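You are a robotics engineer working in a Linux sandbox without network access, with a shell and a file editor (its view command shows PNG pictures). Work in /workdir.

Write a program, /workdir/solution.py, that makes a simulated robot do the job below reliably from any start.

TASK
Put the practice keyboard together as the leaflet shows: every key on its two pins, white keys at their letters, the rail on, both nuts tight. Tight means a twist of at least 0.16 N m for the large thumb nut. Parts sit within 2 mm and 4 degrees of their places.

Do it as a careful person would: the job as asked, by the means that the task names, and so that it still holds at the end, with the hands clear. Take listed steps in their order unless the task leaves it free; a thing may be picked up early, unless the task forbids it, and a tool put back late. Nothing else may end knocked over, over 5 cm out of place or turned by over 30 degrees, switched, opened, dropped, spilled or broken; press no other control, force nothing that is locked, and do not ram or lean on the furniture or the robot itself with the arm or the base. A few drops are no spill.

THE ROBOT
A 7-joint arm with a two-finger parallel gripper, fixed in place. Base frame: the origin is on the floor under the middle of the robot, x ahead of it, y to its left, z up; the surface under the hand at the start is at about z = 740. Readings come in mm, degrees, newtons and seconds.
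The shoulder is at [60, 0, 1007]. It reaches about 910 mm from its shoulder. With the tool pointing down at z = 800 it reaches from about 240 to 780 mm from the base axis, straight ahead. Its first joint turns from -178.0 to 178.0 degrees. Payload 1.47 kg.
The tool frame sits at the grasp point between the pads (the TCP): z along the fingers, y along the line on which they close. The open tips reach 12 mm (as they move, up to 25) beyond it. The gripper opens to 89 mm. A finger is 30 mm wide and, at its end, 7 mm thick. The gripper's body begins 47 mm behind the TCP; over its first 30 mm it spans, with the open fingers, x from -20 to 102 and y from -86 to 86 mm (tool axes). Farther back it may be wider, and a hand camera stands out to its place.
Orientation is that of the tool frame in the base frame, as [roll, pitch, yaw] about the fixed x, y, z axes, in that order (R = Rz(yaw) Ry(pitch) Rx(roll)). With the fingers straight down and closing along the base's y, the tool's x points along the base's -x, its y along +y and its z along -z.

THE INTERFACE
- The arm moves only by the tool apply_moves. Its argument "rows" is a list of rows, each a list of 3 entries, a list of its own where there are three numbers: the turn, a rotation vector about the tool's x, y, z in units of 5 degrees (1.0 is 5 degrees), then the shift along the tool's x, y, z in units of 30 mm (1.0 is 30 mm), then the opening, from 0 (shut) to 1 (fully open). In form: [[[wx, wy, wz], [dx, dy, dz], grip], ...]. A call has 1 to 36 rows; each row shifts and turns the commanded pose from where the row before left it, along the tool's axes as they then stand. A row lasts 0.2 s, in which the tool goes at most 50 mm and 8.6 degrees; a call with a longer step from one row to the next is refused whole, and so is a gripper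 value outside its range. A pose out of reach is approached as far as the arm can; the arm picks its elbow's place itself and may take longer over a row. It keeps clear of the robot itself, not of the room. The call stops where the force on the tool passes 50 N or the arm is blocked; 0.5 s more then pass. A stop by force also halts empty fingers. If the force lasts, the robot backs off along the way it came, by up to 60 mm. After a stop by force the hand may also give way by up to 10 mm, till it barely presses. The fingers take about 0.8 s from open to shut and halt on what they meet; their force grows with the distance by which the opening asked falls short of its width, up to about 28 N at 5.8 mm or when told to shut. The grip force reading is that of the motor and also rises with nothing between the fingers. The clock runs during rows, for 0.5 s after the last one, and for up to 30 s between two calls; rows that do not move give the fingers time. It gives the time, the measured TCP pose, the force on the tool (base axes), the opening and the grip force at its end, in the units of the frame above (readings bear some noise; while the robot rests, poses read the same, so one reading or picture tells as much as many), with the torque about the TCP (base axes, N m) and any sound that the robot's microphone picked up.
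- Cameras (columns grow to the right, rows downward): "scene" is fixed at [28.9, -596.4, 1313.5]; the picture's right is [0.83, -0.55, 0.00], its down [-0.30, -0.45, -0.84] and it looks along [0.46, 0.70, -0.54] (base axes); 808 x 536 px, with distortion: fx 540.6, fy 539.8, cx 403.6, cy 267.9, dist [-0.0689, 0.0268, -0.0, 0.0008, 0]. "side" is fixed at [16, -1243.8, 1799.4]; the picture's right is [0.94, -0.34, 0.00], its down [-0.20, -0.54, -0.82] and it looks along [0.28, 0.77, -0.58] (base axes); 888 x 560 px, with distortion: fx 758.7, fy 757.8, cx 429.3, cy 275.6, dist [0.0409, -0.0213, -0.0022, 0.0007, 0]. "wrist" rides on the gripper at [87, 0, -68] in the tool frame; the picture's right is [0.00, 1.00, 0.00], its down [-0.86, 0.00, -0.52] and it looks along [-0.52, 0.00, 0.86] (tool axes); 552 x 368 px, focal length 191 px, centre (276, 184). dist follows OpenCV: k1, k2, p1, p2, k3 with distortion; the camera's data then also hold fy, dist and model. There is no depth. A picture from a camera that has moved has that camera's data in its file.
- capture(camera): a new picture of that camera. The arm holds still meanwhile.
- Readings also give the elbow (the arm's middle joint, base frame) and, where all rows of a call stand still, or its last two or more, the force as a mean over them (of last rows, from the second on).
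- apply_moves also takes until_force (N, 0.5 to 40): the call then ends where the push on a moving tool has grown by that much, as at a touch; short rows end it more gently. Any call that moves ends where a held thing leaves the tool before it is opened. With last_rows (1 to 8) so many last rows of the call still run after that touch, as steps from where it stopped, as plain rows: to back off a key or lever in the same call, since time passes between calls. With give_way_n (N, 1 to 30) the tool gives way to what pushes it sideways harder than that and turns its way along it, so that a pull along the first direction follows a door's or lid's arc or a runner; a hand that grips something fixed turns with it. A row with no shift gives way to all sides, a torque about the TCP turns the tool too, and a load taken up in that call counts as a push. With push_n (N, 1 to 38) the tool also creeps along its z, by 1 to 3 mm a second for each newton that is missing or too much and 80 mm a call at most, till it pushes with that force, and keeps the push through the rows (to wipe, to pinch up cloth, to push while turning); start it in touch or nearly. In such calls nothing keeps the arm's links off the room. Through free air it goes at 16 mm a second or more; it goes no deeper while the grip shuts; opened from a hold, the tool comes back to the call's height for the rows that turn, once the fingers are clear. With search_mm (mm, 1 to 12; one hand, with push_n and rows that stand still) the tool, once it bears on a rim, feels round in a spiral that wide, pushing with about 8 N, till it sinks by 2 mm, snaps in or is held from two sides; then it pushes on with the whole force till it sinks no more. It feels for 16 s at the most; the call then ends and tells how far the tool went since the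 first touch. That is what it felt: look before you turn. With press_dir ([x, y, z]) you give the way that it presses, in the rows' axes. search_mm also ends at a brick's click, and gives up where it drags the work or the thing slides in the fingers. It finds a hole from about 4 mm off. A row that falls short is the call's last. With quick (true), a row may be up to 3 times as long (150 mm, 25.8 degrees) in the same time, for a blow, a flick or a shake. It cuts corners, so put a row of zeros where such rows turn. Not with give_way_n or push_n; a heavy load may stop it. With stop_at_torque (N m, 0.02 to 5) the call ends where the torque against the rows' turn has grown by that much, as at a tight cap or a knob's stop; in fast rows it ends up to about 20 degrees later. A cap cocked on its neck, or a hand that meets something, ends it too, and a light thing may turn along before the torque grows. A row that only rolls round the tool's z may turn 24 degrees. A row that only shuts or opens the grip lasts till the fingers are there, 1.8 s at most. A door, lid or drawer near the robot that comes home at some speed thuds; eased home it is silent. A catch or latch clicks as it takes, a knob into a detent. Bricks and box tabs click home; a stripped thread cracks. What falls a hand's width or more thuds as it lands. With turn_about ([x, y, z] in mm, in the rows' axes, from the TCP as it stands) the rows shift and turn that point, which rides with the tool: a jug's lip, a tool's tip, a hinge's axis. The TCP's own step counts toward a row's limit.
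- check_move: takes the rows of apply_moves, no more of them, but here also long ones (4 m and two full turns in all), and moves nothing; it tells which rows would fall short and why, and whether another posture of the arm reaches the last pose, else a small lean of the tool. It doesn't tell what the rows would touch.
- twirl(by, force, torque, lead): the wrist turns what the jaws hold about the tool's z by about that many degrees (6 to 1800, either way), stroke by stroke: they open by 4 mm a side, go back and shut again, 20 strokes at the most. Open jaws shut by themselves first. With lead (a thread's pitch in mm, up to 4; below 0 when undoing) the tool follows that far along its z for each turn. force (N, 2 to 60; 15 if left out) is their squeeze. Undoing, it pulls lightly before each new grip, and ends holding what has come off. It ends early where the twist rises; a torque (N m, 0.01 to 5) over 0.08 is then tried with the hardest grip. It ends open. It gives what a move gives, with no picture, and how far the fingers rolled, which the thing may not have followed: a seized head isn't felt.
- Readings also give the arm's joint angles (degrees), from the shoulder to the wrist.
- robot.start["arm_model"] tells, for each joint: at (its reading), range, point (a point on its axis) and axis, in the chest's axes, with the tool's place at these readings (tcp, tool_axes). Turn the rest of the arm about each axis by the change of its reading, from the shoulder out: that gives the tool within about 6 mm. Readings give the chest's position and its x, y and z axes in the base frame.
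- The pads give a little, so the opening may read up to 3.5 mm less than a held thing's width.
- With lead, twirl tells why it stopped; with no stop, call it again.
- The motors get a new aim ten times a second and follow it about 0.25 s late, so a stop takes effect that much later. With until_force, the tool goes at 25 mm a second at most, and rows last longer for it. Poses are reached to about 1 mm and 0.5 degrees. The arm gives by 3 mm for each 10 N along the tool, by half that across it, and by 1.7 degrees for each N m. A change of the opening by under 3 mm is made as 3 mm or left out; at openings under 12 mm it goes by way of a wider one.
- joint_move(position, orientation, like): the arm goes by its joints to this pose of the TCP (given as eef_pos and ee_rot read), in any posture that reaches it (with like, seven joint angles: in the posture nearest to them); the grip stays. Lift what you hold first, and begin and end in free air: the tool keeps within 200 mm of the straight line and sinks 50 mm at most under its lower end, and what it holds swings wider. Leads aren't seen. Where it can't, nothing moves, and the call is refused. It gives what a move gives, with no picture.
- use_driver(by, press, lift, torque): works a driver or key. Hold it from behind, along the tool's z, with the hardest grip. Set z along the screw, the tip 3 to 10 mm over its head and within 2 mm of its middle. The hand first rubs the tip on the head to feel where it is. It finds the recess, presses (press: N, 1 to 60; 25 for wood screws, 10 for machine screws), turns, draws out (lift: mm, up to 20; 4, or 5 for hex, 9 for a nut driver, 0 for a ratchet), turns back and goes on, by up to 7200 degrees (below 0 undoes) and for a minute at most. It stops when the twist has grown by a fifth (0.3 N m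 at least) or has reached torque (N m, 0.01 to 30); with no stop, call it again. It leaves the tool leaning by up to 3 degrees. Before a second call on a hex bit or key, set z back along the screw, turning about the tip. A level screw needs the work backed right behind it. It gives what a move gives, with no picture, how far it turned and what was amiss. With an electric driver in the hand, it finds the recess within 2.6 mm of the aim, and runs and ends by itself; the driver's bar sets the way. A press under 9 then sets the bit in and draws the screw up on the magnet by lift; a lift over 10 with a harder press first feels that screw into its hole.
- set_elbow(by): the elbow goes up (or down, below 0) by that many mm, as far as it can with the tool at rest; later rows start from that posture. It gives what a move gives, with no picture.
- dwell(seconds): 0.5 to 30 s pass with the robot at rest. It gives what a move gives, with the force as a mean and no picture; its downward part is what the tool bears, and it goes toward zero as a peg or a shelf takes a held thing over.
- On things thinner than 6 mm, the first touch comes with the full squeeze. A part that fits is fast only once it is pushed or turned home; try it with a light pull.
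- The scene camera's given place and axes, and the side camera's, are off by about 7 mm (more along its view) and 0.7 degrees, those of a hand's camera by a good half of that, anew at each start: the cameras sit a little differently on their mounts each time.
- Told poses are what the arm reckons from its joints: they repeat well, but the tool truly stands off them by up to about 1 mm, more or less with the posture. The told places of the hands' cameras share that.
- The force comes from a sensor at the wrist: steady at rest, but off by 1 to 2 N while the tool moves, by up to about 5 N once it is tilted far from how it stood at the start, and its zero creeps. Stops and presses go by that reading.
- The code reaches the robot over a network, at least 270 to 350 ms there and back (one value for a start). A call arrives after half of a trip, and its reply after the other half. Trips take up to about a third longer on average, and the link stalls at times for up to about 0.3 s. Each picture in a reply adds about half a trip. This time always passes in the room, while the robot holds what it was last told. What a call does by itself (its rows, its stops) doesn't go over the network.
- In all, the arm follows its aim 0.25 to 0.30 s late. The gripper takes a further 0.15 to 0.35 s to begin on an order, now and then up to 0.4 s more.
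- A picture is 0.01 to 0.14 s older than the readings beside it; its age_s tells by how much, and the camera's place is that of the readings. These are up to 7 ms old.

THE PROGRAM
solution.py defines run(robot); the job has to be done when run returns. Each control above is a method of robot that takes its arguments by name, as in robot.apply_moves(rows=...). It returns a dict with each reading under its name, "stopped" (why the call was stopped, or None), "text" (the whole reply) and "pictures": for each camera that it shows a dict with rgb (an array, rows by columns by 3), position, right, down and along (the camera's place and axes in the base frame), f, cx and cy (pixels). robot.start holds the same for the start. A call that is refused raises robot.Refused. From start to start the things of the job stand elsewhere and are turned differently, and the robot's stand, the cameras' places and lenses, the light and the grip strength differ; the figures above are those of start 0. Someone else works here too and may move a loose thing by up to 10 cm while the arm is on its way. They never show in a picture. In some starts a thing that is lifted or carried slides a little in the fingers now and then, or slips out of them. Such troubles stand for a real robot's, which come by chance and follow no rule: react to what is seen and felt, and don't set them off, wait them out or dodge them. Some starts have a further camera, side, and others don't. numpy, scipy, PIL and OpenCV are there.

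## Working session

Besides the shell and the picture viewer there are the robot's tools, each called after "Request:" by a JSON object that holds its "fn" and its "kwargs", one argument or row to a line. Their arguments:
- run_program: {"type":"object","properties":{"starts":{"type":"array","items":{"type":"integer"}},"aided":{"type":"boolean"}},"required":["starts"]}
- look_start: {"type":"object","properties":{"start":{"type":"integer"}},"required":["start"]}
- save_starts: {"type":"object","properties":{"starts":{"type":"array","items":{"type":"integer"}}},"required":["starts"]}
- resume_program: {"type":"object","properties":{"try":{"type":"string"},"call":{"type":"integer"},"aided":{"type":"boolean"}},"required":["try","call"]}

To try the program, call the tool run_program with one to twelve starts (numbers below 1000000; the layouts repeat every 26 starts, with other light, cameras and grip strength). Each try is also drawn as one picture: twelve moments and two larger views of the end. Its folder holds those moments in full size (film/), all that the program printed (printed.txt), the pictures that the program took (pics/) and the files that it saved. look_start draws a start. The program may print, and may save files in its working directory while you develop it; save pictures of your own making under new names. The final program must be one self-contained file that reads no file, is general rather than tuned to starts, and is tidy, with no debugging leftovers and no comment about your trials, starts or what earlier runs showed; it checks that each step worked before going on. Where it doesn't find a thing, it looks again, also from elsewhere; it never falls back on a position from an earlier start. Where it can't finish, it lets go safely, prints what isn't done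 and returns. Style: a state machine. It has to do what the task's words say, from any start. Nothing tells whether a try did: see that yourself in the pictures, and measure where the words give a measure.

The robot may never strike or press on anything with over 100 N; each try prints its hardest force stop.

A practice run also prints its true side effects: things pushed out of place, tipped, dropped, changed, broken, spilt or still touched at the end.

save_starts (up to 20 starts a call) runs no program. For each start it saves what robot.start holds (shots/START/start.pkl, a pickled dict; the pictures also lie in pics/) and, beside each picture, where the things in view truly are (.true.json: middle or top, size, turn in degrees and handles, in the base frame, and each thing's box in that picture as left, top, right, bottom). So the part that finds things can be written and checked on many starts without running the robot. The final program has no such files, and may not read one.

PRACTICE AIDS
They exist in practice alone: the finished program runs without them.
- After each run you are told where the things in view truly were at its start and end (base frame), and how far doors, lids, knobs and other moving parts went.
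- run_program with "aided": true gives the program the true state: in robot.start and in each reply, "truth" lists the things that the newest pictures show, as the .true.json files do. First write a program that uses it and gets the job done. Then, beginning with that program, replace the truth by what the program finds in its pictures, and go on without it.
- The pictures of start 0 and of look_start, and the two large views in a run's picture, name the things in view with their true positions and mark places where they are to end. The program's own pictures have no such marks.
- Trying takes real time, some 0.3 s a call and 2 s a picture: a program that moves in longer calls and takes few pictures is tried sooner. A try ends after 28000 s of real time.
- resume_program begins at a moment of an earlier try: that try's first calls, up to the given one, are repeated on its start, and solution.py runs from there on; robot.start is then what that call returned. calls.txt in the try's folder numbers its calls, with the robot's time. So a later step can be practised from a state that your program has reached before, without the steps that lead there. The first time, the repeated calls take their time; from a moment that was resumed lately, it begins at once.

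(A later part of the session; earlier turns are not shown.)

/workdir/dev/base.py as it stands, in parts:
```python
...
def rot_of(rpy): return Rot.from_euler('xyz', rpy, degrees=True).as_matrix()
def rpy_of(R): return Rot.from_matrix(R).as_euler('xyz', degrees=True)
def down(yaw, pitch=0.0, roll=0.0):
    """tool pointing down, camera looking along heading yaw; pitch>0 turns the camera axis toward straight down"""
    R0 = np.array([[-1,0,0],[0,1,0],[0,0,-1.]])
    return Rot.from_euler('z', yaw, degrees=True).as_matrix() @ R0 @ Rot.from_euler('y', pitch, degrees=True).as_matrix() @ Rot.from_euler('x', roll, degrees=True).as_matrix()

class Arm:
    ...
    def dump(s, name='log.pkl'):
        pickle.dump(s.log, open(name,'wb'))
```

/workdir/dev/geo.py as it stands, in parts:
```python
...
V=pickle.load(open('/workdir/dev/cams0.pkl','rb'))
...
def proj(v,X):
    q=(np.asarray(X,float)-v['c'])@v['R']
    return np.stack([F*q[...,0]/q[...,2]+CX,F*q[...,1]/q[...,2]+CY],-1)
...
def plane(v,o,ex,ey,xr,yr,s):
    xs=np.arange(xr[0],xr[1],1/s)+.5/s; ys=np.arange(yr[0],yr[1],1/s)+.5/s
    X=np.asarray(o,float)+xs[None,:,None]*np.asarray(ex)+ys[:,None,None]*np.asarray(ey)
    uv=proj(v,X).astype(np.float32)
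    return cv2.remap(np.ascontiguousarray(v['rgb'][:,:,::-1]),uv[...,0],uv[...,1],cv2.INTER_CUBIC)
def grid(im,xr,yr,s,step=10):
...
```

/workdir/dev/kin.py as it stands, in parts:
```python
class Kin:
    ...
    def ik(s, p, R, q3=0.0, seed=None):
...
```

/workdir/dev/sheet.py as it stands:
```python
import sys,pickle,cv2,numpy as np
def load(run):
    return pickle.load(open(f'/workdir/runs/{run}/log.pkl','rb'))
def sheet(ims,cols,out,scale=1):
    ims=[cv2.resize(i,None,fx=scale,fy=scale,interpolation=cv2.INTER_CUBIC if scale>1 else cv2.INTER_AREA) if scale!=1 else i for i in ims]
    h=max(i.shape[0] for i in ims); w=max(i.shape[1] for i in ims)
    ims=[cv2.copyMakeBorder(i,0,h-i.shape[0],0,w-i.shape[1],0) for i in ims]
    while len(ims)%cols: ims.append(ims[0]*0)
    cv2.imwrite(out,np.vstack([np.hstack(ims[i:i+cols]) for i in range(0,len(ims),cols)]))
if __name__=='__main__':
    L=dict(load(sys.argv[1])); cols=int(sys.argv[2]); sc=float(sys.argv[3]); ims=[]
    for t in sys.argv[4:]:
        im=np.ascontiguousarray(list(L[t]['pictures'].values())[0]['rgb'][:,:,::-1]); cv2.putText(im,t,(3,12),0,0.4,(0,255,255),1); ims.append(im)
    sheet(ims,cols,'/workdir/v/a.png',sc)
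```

View /workdir/v/a.png

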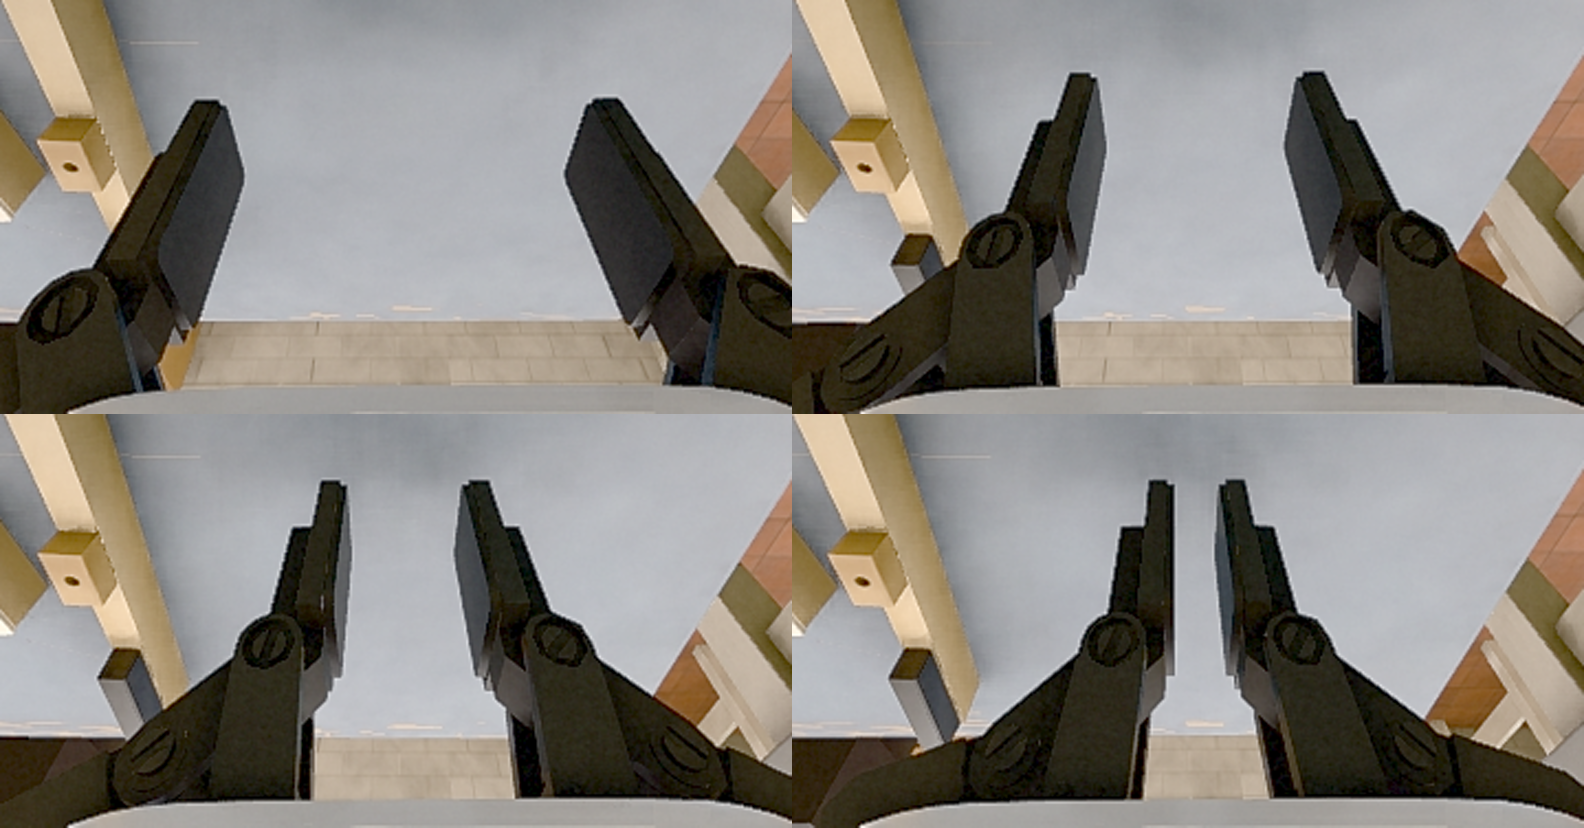

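```bash
cd /workdir/dev; cat > t8.py <<'EOF'
exec(open('base.py').read())
from sheet import *
import re
np.set_printoptions(precision=2,suppress=True,linewidth=150)
def rel(p,pos,rot):
    R=rot_of(rot); M=R.T@np.array([p['right'],p['down'],p['along']]).T
    c,s=np.cos(np.radians(31.14)),np.sin(np.radians(31.14)); M0=np.array([[0,1,0],[-c,0,-s],[-s,0,c]]).T
    return R.T@(p['position']-pos), np.degrees(Rot.from_matrix(M@M0.T).as_rotvec())
for s in range(0,26,2):
    d=pickle.load(open(f'../shots/{s}/start.pkl','rb')); print(s,*rel(d['pictures']['wrist'],d['eef_pos'],d['ee_rot']), d['joint angles'][6])
L=dict(load('004_start0'))
txt=open('../runs/004_start0/printed.txt').read()
for t,m in zip(L,re.findall(r'^open (\[.*?\]) (\[.*?\])',txt,re.M)): print(t,*rel(L[t]['pictures']['wrist'],eval(m[0]),eval(m[1])))
print(*rel(L['held0']['pictures']['wrist'],[453.6, -297.9, 784.0],[-179.8, 0.0, -4.0]))
print(*rel(L['underw2']['pictures']['wrist'],[116.9, -462.6, 1211.1],[82.2, 0.1, -33.4]))
EOF
python3 t8.py
```

```text
0 [ 87.3   -0.31 -68.11] [0.01 0.05 0.05] -143.6
2 [ 87.5   -0.73 -67.9 ] [0.   0.   0.02] -113.1
4 [ 85.62   0.38 -68.05] [-0.02 -0.03 -0.15] -115.6
6 [ 86.32  -1.3  -68.05] [ 0.01 -0.04 -0.07] -138.3
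8 [ 87.3   0.6 -68.1] [-0.02  0.03 -0.  ] -97.8
10 [ 86.    0.8 -68. ] [ 0.07  0.05 -0.11] 147.7
12 [ 85.9   -0.65 -68.2 ] [-0.    0.09  0.11] -140.8
14 [ 87.6   0.5 -68.2] [-0.02 -0.   -0.03] 125.0
16 [ 87.4    0.97 -68.4 ] [ 0.1  -0.07  0.05] -145.8
18 [ 87.3   0.6 -67.9] [-0.03 -0.14  0.03] 128.2
20 [ 86.1   0.7 -67.8] [-0.01 -0.01 -0.01] -138.3
22 [ 87.4   -1.15 -68.1 ] [-0.03  0.02 -0.11] -118.1
24 [ 86.1   0.9 -68.1] [ 0.02 -0.02  0.03] -139.6
g1.0 [ 85.68   0.1  -67.95] [-0.03  0.03  0.  ]
g0.6 [ 85.9    0.22 -67.9 ] [ 0.05 -0.06  0.01]
g0.35 [ 85.54   0.34 -68.4 ] [0.05 0.   0.01]
g0.25 [ 86.1    0.32 -68.2 ] [ 0.05 -0.07  0.02]
g0.18 [ 85.9    0.22 -68.1 ] [ 0.04 -0.07  0.02]
g0.135 [ 85.8    0.32 -68.  ] [ 0.04 -0.07  0.02]
g0.0 [ 86.     0.31 -67.91] [ 0.01 -0.04  0.  ]
[ 85.75   0.38 -67.9 ] [-0.03 -0.01  0.01]
[ 86.16   0.23 -66.86] [ 0.06 -0.04  0.05]
```

```bash
cd /workdir/dev; cat > efit.py <<'EOF'
"""dev: edge fitter with free model dimensions"""
from geo import *
from scipy.ndimage import map_coordinates
def seg(a,b,out,w,step=4.,n=None,tag=''):
    a=np.array(a,float); b=np.array(b,float)
    s=(np.arange(n)+.5)/n
    P=a+(b-a)*s[:,None]; T=np.tile((b-a)/np.linalg.norm(b-a),(n,1))
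    return np.c_[P,T,np.tile(out,(n,1)),np.tile(w,(n,1))]
def ring(c,r,w,n=12):
    t=(np.arange(n)+.5)*2*np.pi/n; N=np.c_[np.cos(t),np.sin(t),0*t]
    return np.c_[c+r*N,-N[:,1],N[:,0],0*t,N,np.tile(w,(n,1))]
def hidden(c,P,boxes):
    h=np.zeros(len(P),bool); d=c-P; d=np.where(np.abs(d)<1e-9,1e-9,d)
    for lo,hi in boxes:
        a=(np.array(lo)-P)/d; b=(np.array(hi)-P)/d
        t0=np.minimum(a,b).max(1); t1=np.maximum(a,b).min(1)
        h|=(t1>np.maximum(t0,0))&(t0<1)
    return h
FM=np.ones((368,552),np.uint8)
cv2.fillPoly(FM,[np.array([[185,218],[218,218],[218,290],[180,350],[372,350],[350,290],[350,218],[385,218],[520,368],[40,368]])],0)
def measure(v,E,reach,mask=FM):
    uv=proj(v,E[:,:3]); t=proj(v,E[:,:3]+E[:,3:6]*.1)-uv; t/=np.linalg.norm(t,axis=1)[:,None]+1e-12
    n=np.c_[-t[:,1],t[:,0]]; n*=np.sign(((proj(v,E[:,:3]+E[:,6:9]*.1)-uv)*n).sum(1))[:,None]
    ok=(uv[:,0]>4)&(uv[:,0]<547)&(uv[:,1]>4)&(uv[:,1]<363)&((E[:,:3]-v['c'])@v['R'][:,2]>10)
    ok[ok]=mask[uv[ok,1].astype(int),uv[ok,0].astype(int)]>0
    s=np.arange(-reach-1.5,reach+1.51,.25)
    g=uv[:,None,None]+s[None,:,None,None]*n[:,None,None]+np.array([-1,0,1.])[None,None,:,None]*t[:,None,None]
    g=np.nan_to_num(g).reshape(len(E),-1,2).astype(np.float32)
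    I=cv2.remap(v['rgb'].astype(np.float32),g[...,0],g[...,1],cv2.INTER_LINEAR).reshape(len(E),len(s),3,3).mean(2)
    I=(I*E[:,None,9:12]).sum(2)
    d=I[:,:-6]+I[:,1:-5]-I[:,5:-1]-I[:,6:]; d/=2; s=s[3:-3]
    k=np.argmax((d*np.exp(-.5*(s/reach/1.2)**2))[:,1:-1],1)+1; i=np.arange(len(E))
    a,b,c=d[i,k-1],d[i,k],d[i,k+1]
    off=s[k]+.25*np.clip(.5*(a-c)/np.minimum(a-2*b+c,-1e-6),-1,1)
    ok&=(b>10)&(np.abs(off)<reach)
    return ok,uv+off[:,None]*n,n,b
def place(E,R,o):
    E=E.copy(); E[:,:3]=E[:,:3]@R.T+o; E[:,3:6]=E[:,3:6]@R.T; E[:,6:9]=E[:,6:9]@R.T; return E
def rz(d): return Rot.from_euler('z',d,degrees=True).as_matrix()
def moved(v,e): return dict(v,c=v['c']+e[:3],R=Rot.from_rotvec(e[3:]/200).as_matrix()@v['R'])
def draw(v,E,ok,tgt,sc=3):
    im=cv2.resize(np.ascontiguousarray(v['rgb'][:,:,::-1]),None,fx=sc,fy=sc,interpolation=cv2.INTER_CUBIC)
    uv=proj(v,E[:,:3])
    for p,q,o in zip(uv,tgt,ok):
        if o:
            e=np.linalg.norm(p-q); p=((p+.5)*sc-.5).round().astype(int)
            cv2.circle(im,tuple(map(int,p)),1,(0,255,0) if e<.5 else (0,0,255),-1)
    return im
EOF
cat > m1.py <<'EOF'
from efit import *
R_,G_,B_=np.eye(3)
WT=[75.2,47,18.8,5.04,-21.82,-48.68,-75.54]; BT=[61.1,32.9,-8.39,-35.25,-62.11]
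D=dict(wf=-111,bf=-67,bb=27.5,gz=20,gr=5.7,rz=28,rr=4.7,fr0=-124,fr1=-54,frz=17,frv=82,br0=2,br1=38,brz=26,brv=82,k0=108,k1=140,kz=29,kv=82,cv=106,cz=54,c0=-144,c1=143,ci=84,s0=-145,sz=35,pitch=23.5,ws=0,bs=0,sw=0)
def model(d):
    E=[];X,Y,Z=np.eye(3)
    for i in range(7): E.append(ring([d['wf'],(3-i)*d['pitch'],d['gz']],d['gr'],-R_))
    for v in BT: E.append(ring([d['bf'],v+d['bs'],d['gz']],d['gr'],-R_))
    for v in WT: E.append(ring([11.5,v+d['ws'],d['rz']],d['rr'],-G_))
    for v in BT: E.append(ring([d['bb'],v+d['bs'],d['rz']],d['rr'],-G_))
    for a,b,z,v in ((d['fr0'],d['fr1'],d['frz'],d['frv']),(d['br0'],d['br1'],d['brz'],d['brv'])):
        E+=[seg([a,-75,z],[a,75,z],-X,G_,n=24),seg([b,-75,z],[b,75,z],X,G_,n=24)]
        for s in (1,-1): E.append(seg([a+3,s*v,z],[b-3,s*v,z],s*Y,G_,n=8))
    w=G_-R_
    E+=[seg([d['k0'],-75,d['kz']],[d['k0'],75,d['kz']],-X,w,n=24),seg([d['k1'],-75,d['kz']],[d['k1'],75,d['kz']],X,w,n=24)]
    for s in (1,-1):
        E.append(seg([111,s*d['kv'],d['kz']],[137,s*d['kv'],d['kz']],s*Y,w,n=6))
        E.append(seg([-138,s*d['cv'],d['cz']],[138,s*d['cv'],d['cz']],s*Y,-G_,n=40))
        E.append(seg([d['c0'],s*87,d['cz']],[d['c0'],s*103,d['cz']],-X,-G_,n=6))
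        E.append(seg([d['c1'],s*87,d['cz']],[d['c1'],s*103,d['cz']],X,-G_,n=6))
        E.append(seg([-138,s*d['ci'],d['cz']],[138,s*d['ci'],d['cz']],-s*Y,B_*2,n=40))
    E.append(seg([d['s0'],-75,d['sz']],[d['s0'],75,d['sz']],-X,-G_,n=24))
    return np.vstack(E)
boxes=[([-143,85,0],[142,105,52.5]),([-143,-105,0],[142,-85,52.5]),([-144,-85,0],[-138,85,33])]
tags=['f0','f1','f2','f3','f5','f6','f7','f8','f9','f10','f11','f12','f13','f14','f15','f16','f17','f18','f19','f20','f21','f22']
keys=list(D); x=np.r_[list(D.values()),np.zeros(6*len(tags))].astype(float); nk=len(keys)
R0=rz(-8.37); o=np.array([527,119.2,740.])
VV=[dict(V[t],c=R0.T@(V[t]['c']-o),R=R0.T@V[t]['R']) for t in tags]
x0=x.copy()
for reach in (3,2,1.5,1.5):
    d=dict(zip(keys,x)); E=model(d); obs=[]
    for i,v in enumerate(VV):
        v=moved(v,x[nk+6*i:nk+6*i+6]); ok,tg,n,b=measure(v,E,reach); ok&=~hidden(v['c'],E[:,:3],boxes)
        # only silhouettes for outer cheek edges
        sil=(E[:,10]==-1)&(E[:,2]>30)&(((v['c']-E[:,:3])*E[:,6:9]).sum(1)>0); ok&=~sil
        obs.append((ok,tg[ok],n[ok]))
    def res(x):
        d=dict(zip(keys,x)); E=model(d); r=[]
        for i,(v,(ok,tg,n)) in enumerate(zip(VV,obs)):
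            r.append((((proj(moved(v,x[nk+6*i:nk+6*i+6]),E[ok,:3])-tg)*n).sum(1))/.3)
        return np.r_[np.concatenate(r),(x-x0)[:nk]/3,x[nk:]/.4]
    for it in range(4):
        r=res(x); J=np.array([(res(x+1e-3*e)-r)/1e-3 for e in np.eye(len(x))]).T if it==0 else J
        w=1/(1+(r/1.5)**2); w[-len(x):]=1
        x=x-np.linalg.solve(J.T@(J*w[:,None]),J.T@(w*r))
    print(reach,np.median(np.abs(r))*.3,len(r))
print({k:round(float(v),2) for k,v in zip(keys,x)}); print(x[nk:].reshape(-1,6).std(0),x[nk:].reshape(-1,6).mean(0))
E=model(dict(zip(keys,x))); ims=[]
for t in ('f13','f17'):
    i=tags.index(t); v=moved(VV[i],x[nk+6*i:nk+6*i+6]); ok,tg,n,b=measure(v,E,1.5); ims.append(draw(v,E,ok,tg,3)[:,350:1300])
sheet(ims,2,'/workdir/v/a.png')
pickle.dump({t:moved(VV[i],x[nk+6*i:nk+6*i+6]) for i,t in enumerate(tags)},open('cams_frame.pkl','wb'))
EOF
time python3 m1.py
```

```text
3 0.22082726340741382 11193
2 0.21074585752176325 11375
1.5 0.20809919102146457 11288
1.5 0.20777625870468894 11270
{'wf': -110.57, 'bf': -66.54, 'bb': 27.46, 'gz': 19.86, 'gr': 6.07, 'rz': 28.03, 'rr': 5.05, 'fr0': -124.22, 'fr1': -53.08, 'frz': 17.76, 'frv': 83.03, 'br0': 1.48, 'br1': 37.08, 'brz': 26.27, 'brv': 83.27, 'k0': 109.45, 'k1': 135.71, 'kz': 26.35, 'kv': 84.49, 'cv': 107.61, 'cz': 51.64, 'c0': -146.48, 'c1': 146.79, 'ci': 84.6, 's0': -146.45, 'sz': 34.05, 'pitch': 23.5, 'ws': -0.03, 'bs': -0.02, 'sw': 0.0}
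[0.4042979  0.35844092 0.45938014 0.2430751  0.43453764 0.24616074] [ 0.19474084  1.18493672  0.00407242 -0.64744783 -0.00235648  0.15014999]
real	0m3.090s
user	0m3.514s
sys	0m0.244s
```

View /workdir/v/a.png

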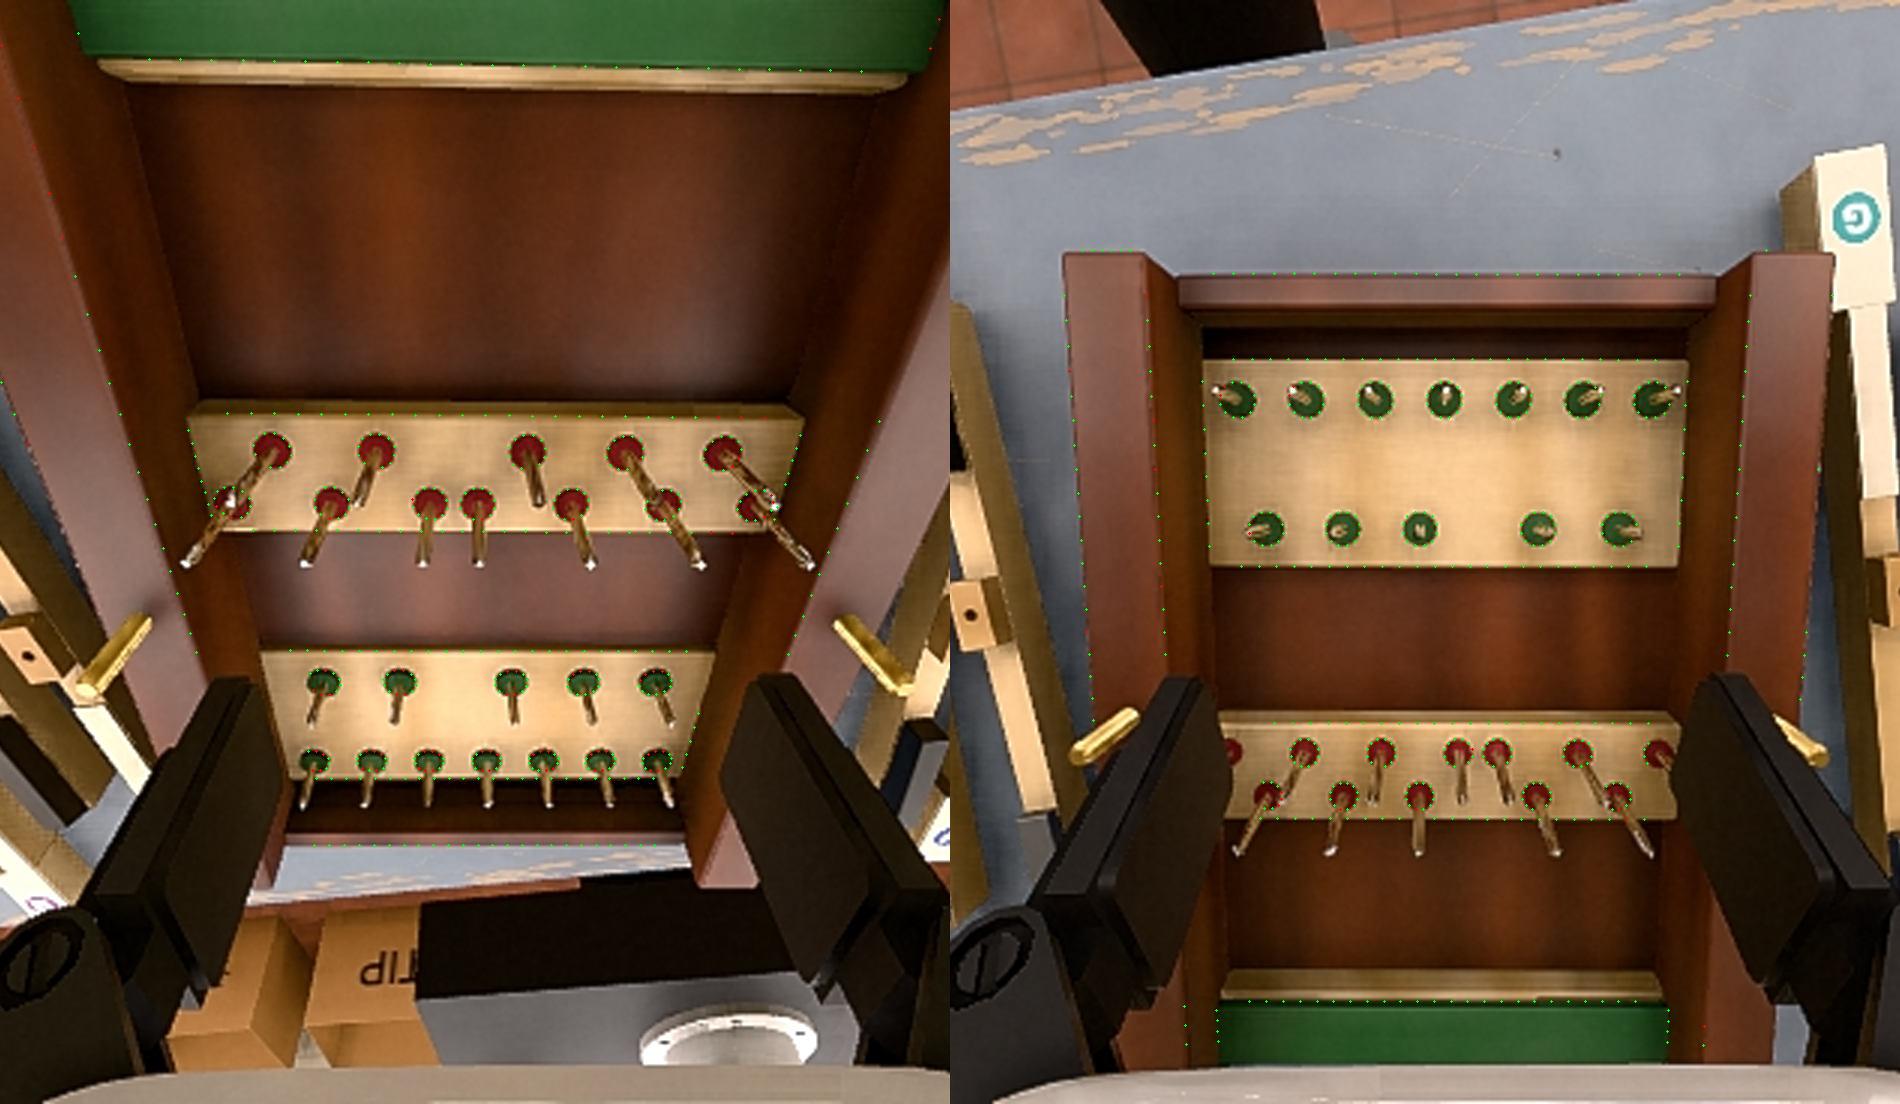

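```bash
cd /workdir/dev; cat > m2.py <<'EOF'
from efit import *
R_,G_,B_=np.eye(3); X,Y,Z=np.eye(3)
D=dict(w0=-144,w1=-95.5,w2=-32,hw=11,iz=20,sz=19,wsw=6.2,wsF=6,bsw=6.1,bl=12,bz=27,hr=2.2,l0=92,l1=122,lz=23,lw=5.5,bl0=76,bl1=106,s0=-108,s1=-50,shz=31,shw=5,dr=7.5,du=-124,t1=126,bt1=110,b0=-110)
KEYS=[('c',479+8,-132+5,2,-4.7),('a',451+8,-77-2,-2,1.68),('f',556+8,-238+5.5,4,-5.04),('#',494,-183,1,0),('#',468,-36,1,0),('#',461,-299,-4,0)]
def rect(a,b,w0,w1,z,w,n=(8,3),ends=(1,1)):
    E=[seg([a+1,w1,z],[b-1,w1,z],Y,w,n=n[0]),seg([a+1,w0,z],[b-1,w0,z],-Y,w,n=n[0])]
    if ends[0]: E.append(seg([a,w0+1.5,z],[a,w1-1.5,z],-X,w,n=n[1]))
    if ends[1]: E.append(seg([b,w0+1.5,z],[b,w1-1.5,z],X,w,n=n[1]))
    return E
def model(d,k):
    E=[]; blk=k[0]=='#'; off=k[4]
    sw=d['bsw'] if blk else d['wsw'] if k[0]=='c' else d['wsF']
    l0,l1=(d['bl0'],d['bl1']) if blk else (d['l0'],d['l1'])
    E+=rect(16,72 if blk else 88,-sw,sw,d['sz'],R_,(16,3),(0,0))
    E+=rect(-d['bl'],d['bl'],-sw,sw,d['bz'],R_,(6,3),(0,0))
    E.append(ring([0,0,d['bz']],d['hr'],-R_,8))
    E.append(seg([l0,-4,d['sz']],[l0,4,d['sz']],-X,-R_,n=4))
    if blk:
        E+=rect(-46,-16,-sw,sw,d['sz'],R_,(8,3),(0,0))
        E.append(seg([d['s1'],-4,d['shz']],[d['s1'],4,d['shz']],X,-R_,n=4))
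    else:
        E+=rect(d['w0'],d['w1'],off-d['hw'],off+d['hw'],d['iz'],G_,(10,6),(1,0))
        E+=rect(-93,d['w2'],-sw,sw,d['iz'],G_,(14,3),(0,0))
        E.append(seg([d['w2'],-4,d['iz']],[d['w2'],4,d['iz']],X,B_,n=4))
        E.append(ring([d['du'],off,d['iz']],d['dr'],-(R_+G_+B_)/2,12))
    return np.vstack(E)
tags=['k0','k1','k2','k3','k4','k5','k6','k7','k10','k11','k12']
keys=list(D); nk=len(keys); nK=len(KEYS)
x=np.r_[list(D.values()),np.zeros(3*nK),np.zeros(6*len(tags))].astype(float); x0=x.copy(); o=nk+3*nK
def world(x):
    d=dict(zip(keys,x))
    return np.vstack([place(model(d,k),rz(k[3]+x[nk+3*j+2]/2),np.array([k[1]+x[nk+3*j],k[2]+x[nk+3*j+1],740])) for j,k in enumerate(KEYS)])
boxes=[]
for reach in (4,3,2,1.5,1.5):
    E=world(x); obs=[]
    for i,t in enumerate(tags):
        v=moved(V[t],x[o+6*i:o+6*i+6]); ok,tg,n,b=measure(v,E,reach)
        facing=((v['c']-E[:,:3])*E[:,6:9]).sum(1)>0
        ok&=~((E[:,9]==-1)&(np.abs(E[:,6])>.99)&np.where(E[:,2]>765,facing,~facing))
        ok&=np.abs(v['c'][1]-E[:,1])<90
        obs.append((ok,tg[ok],n[ok]))
    def res(x):
        E=world(x); r=[]
        for i,(t,(ok,tg,n)) in enumerate(zip(tags,obs)):
            r.append((((proj(moved(V[t],x[o+6*i:o+6*i+6]),E[ok,:3])-tg)*n).sum(1))/.3)
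        return np.r_[np.concatenate(r),(x-x0)[:o]/3,x[o:]/.25]
    for it in range(4):
        r=res(x); J=np.array([(res(x+1e-3*e)-r)/1e-3 for e in np.eye(len(x))]).T if it==0 else J
        w=1/(1+(r/1.5)**2); w[-len(x):]=1
        x=x-np.linalg.solve(J.T@(J*w[:,None]),J.T@(w*r))
    print(reach,np.median(np.abs(r))*.3,len(r))
print({k:round(float(v),2) for k,v in zip(keys,x) if abs(v-D[k])>1e-6}); print(x[o:].reshape(-1,6).std(0),x[o:].reshape(-1,6).mean(0)); print(x[nk:o].reshape(-1,3).round(2))
ims=[];s=6;xr=(-150,140);yr=(-17,17)
for j,t,z in ((0,'k3',0),(0,'k12',23),(3,'k11',23),(3,'k2',31),(3,'k2',19),(5,'k7',19),(5,'k7',31)):
    k=KEYS[j]; i=tags.index(t); v=moved(V[t],x[o+6*i:o+6*i+6]); R=rz(k[3]+x[nk+3*j+2]/2); p=np.array([k[1]+x[nk+3*j],k[2]+x[nk+3*j+1],740+z])
    if z: ims.append(grid(plane(v,p,R[:,0],R[:,1],xr,yr,s),xr,yr,s))
    else: ims.append(grid(plane(v,p+Z*23,R[:,0],R[:,1],xr,yr,s),xr,yr,s))
cv2.imwrite('/workdir/v/a.png',np.vstack(ims))
EOF
time python3 m2.py
```

```text
4 0.15909725395250324 2374
3 0.13981191005843152 2880
2 0.14236565456857084 2882
1.5 0.14331606625617876 2884
1.5 0.14280835000832656 2884
{'w0': -144.56, 'w2': -31.99, 'hw': 11.24, 'iz': 19.54, 'sz': 17.91, 'wsw': 6.14, 'wsF': 6.09, 'bsw': 6.14, 'bz': 26.73, 'hr': 1.96, 'l0': 92.45, 'bl0': 76.36, 's1': -48.82, 'shz': 28.35, 'dr': 7.79, 'du': -123.63}
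[0.16190577 0.11924169 0.27128869 0.24096136 0.29233898 0.35580631] [ 0.00291908 -0.00855074  0.00282059 -0.51180672 -0.04250963 -0.03544297]
[[-0.14  1.75 -0.35]
 [ 0.12  1.88 -0.29]
 [-0.11  3.01  0.  ]
 [-1.38  2.38  0.31]
 [-1.82  1.59  0.34]
 [-1.3   2.93 -0.06]]
real	0m2.369s
user	0m3.020s
sys	0m0.094s
```

View /workdir/v/a.png

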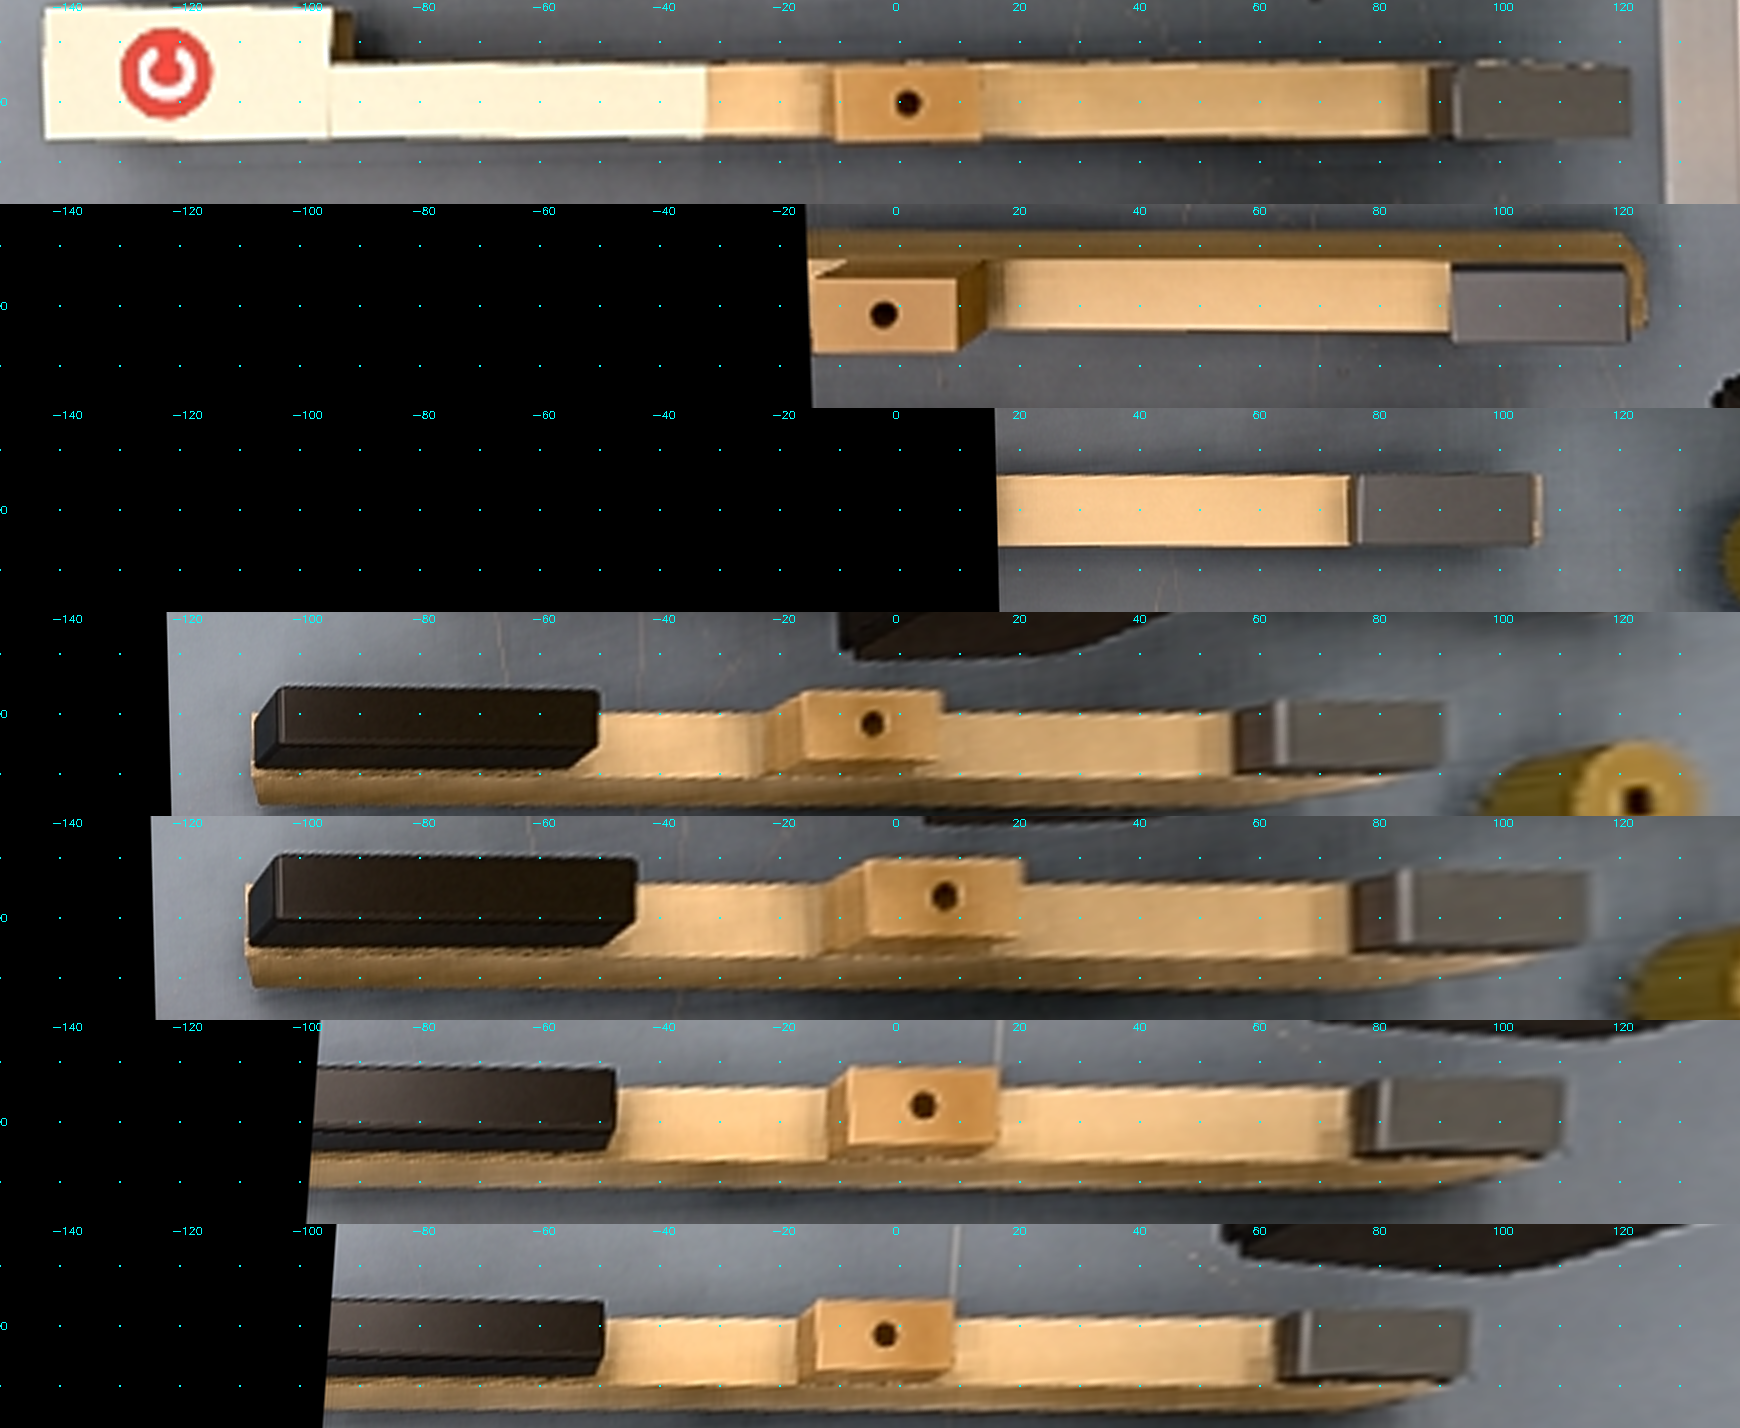

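```bash
cd /workdir; cat > dev/ex3.py <<'EOF'
def run(robot):
    k=Kin(robot.start); log=[]; st={'r':robot.start}
    T={t['name']+str(i):t for i,t in enumerate(robot.start['truth'])}
    def jm(p,R):
        q=k.ik(np.array(p,float),R)
        if q is None or abs(q[6])>3.0: print('no ik',p); return False
        try: st['r']=robot.joint_move(position=list(map(float,p)),orientation=list(rpy_of(R)),like=list(np.degrees(q)))
        except robot.Refused as e: print(p,e); return False
        st['r']=robot.apply_moves(rows=[[[0,0,0],[0,0,0],0.31]])
        return True
    def shot(tag):
        r=robot.capture(camera='wrist'); a=st['r']
        log.append((tag,dict(pictures=r['pictures'],eef_pos=a['eef_pos'],ee_rot=a['ee_rot'],opening=a['opening'],q=a['joint angles'])))
    def look(tag,p,R):
        if jm(p,R): shot(tag); return True
    fr=[t for t in T.values() if t['name']=='key frame'][0]; h=fr['yaw']+90; c=np.array(fr['centre'][:2]+[740.])
    def F(u,v,z,c=c,h=h):
        t=math.radians(h); return c+np.array([u*math.cos(t)-v*math.sin(t), u*math.sin(t)+v*math.cos(t), z])
    az=math.degrees(math.atan2(robot.start['eef_pos'][1],robot.start['eef_pos'][0]-60))/2
    look('high',[60+380*math.cos(math.radians(az)),380*math.sin(math.radians(az)),1080],down(180+az,28))
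    look('c3',F(0,0,200),down(180+h,20))
    look('c0',F(-20,0,130),down(180+h)); look('c1',F(-20,0,130),down(180+h+90)); look('c2',F(-20,0,130),down(180+h-90))
    for tag,v in (('s0',-220),('s1',-400),('s2',220),('s3',400)): look(tag,F(0,v,220),down(180+h,24))
    pick=[t for t in T.values() if t['name'] in ('key stop rail',)]+[t for t in T.values() if t['name']=='white e key']+[t for t in T.values() if t['name']=='black key'][:1]+[t for t in T.values() if t['name']=='large thumb nut'][:1]
    for i,t in enumerate(pick):
        p=np.array(t['centre'][:2]+[740.]); r=np.hypot(p[0]-60,p[1])
        if 'rail' in t['name'] or 'nut' in t['name']:
            a=math.degrees(math.atan2(p[1],p[0]-60))
            look('a'+str(i),F(-90,0,130,p,a),down(180+a,25))
        else:
            if jm(F(0,0,130,p,t['yaw']+90),down(270+t['yaw'])): look('a'+str(i),F(0,0,85,p,t['yaw']+90),down(270+t['yaw'])); jm(F(0,0,140,p,t['yaw']+90),down(270+t['yaw']))
    pickle.dump(log,open('log.pkl','wb')); pickle.dump(robot.start['truth'],open('truth.pkl','wb'))
EOF
cat dev/base.py dev/kin.py dev/ex3.py > solution.py
```

```text
(no output)
```

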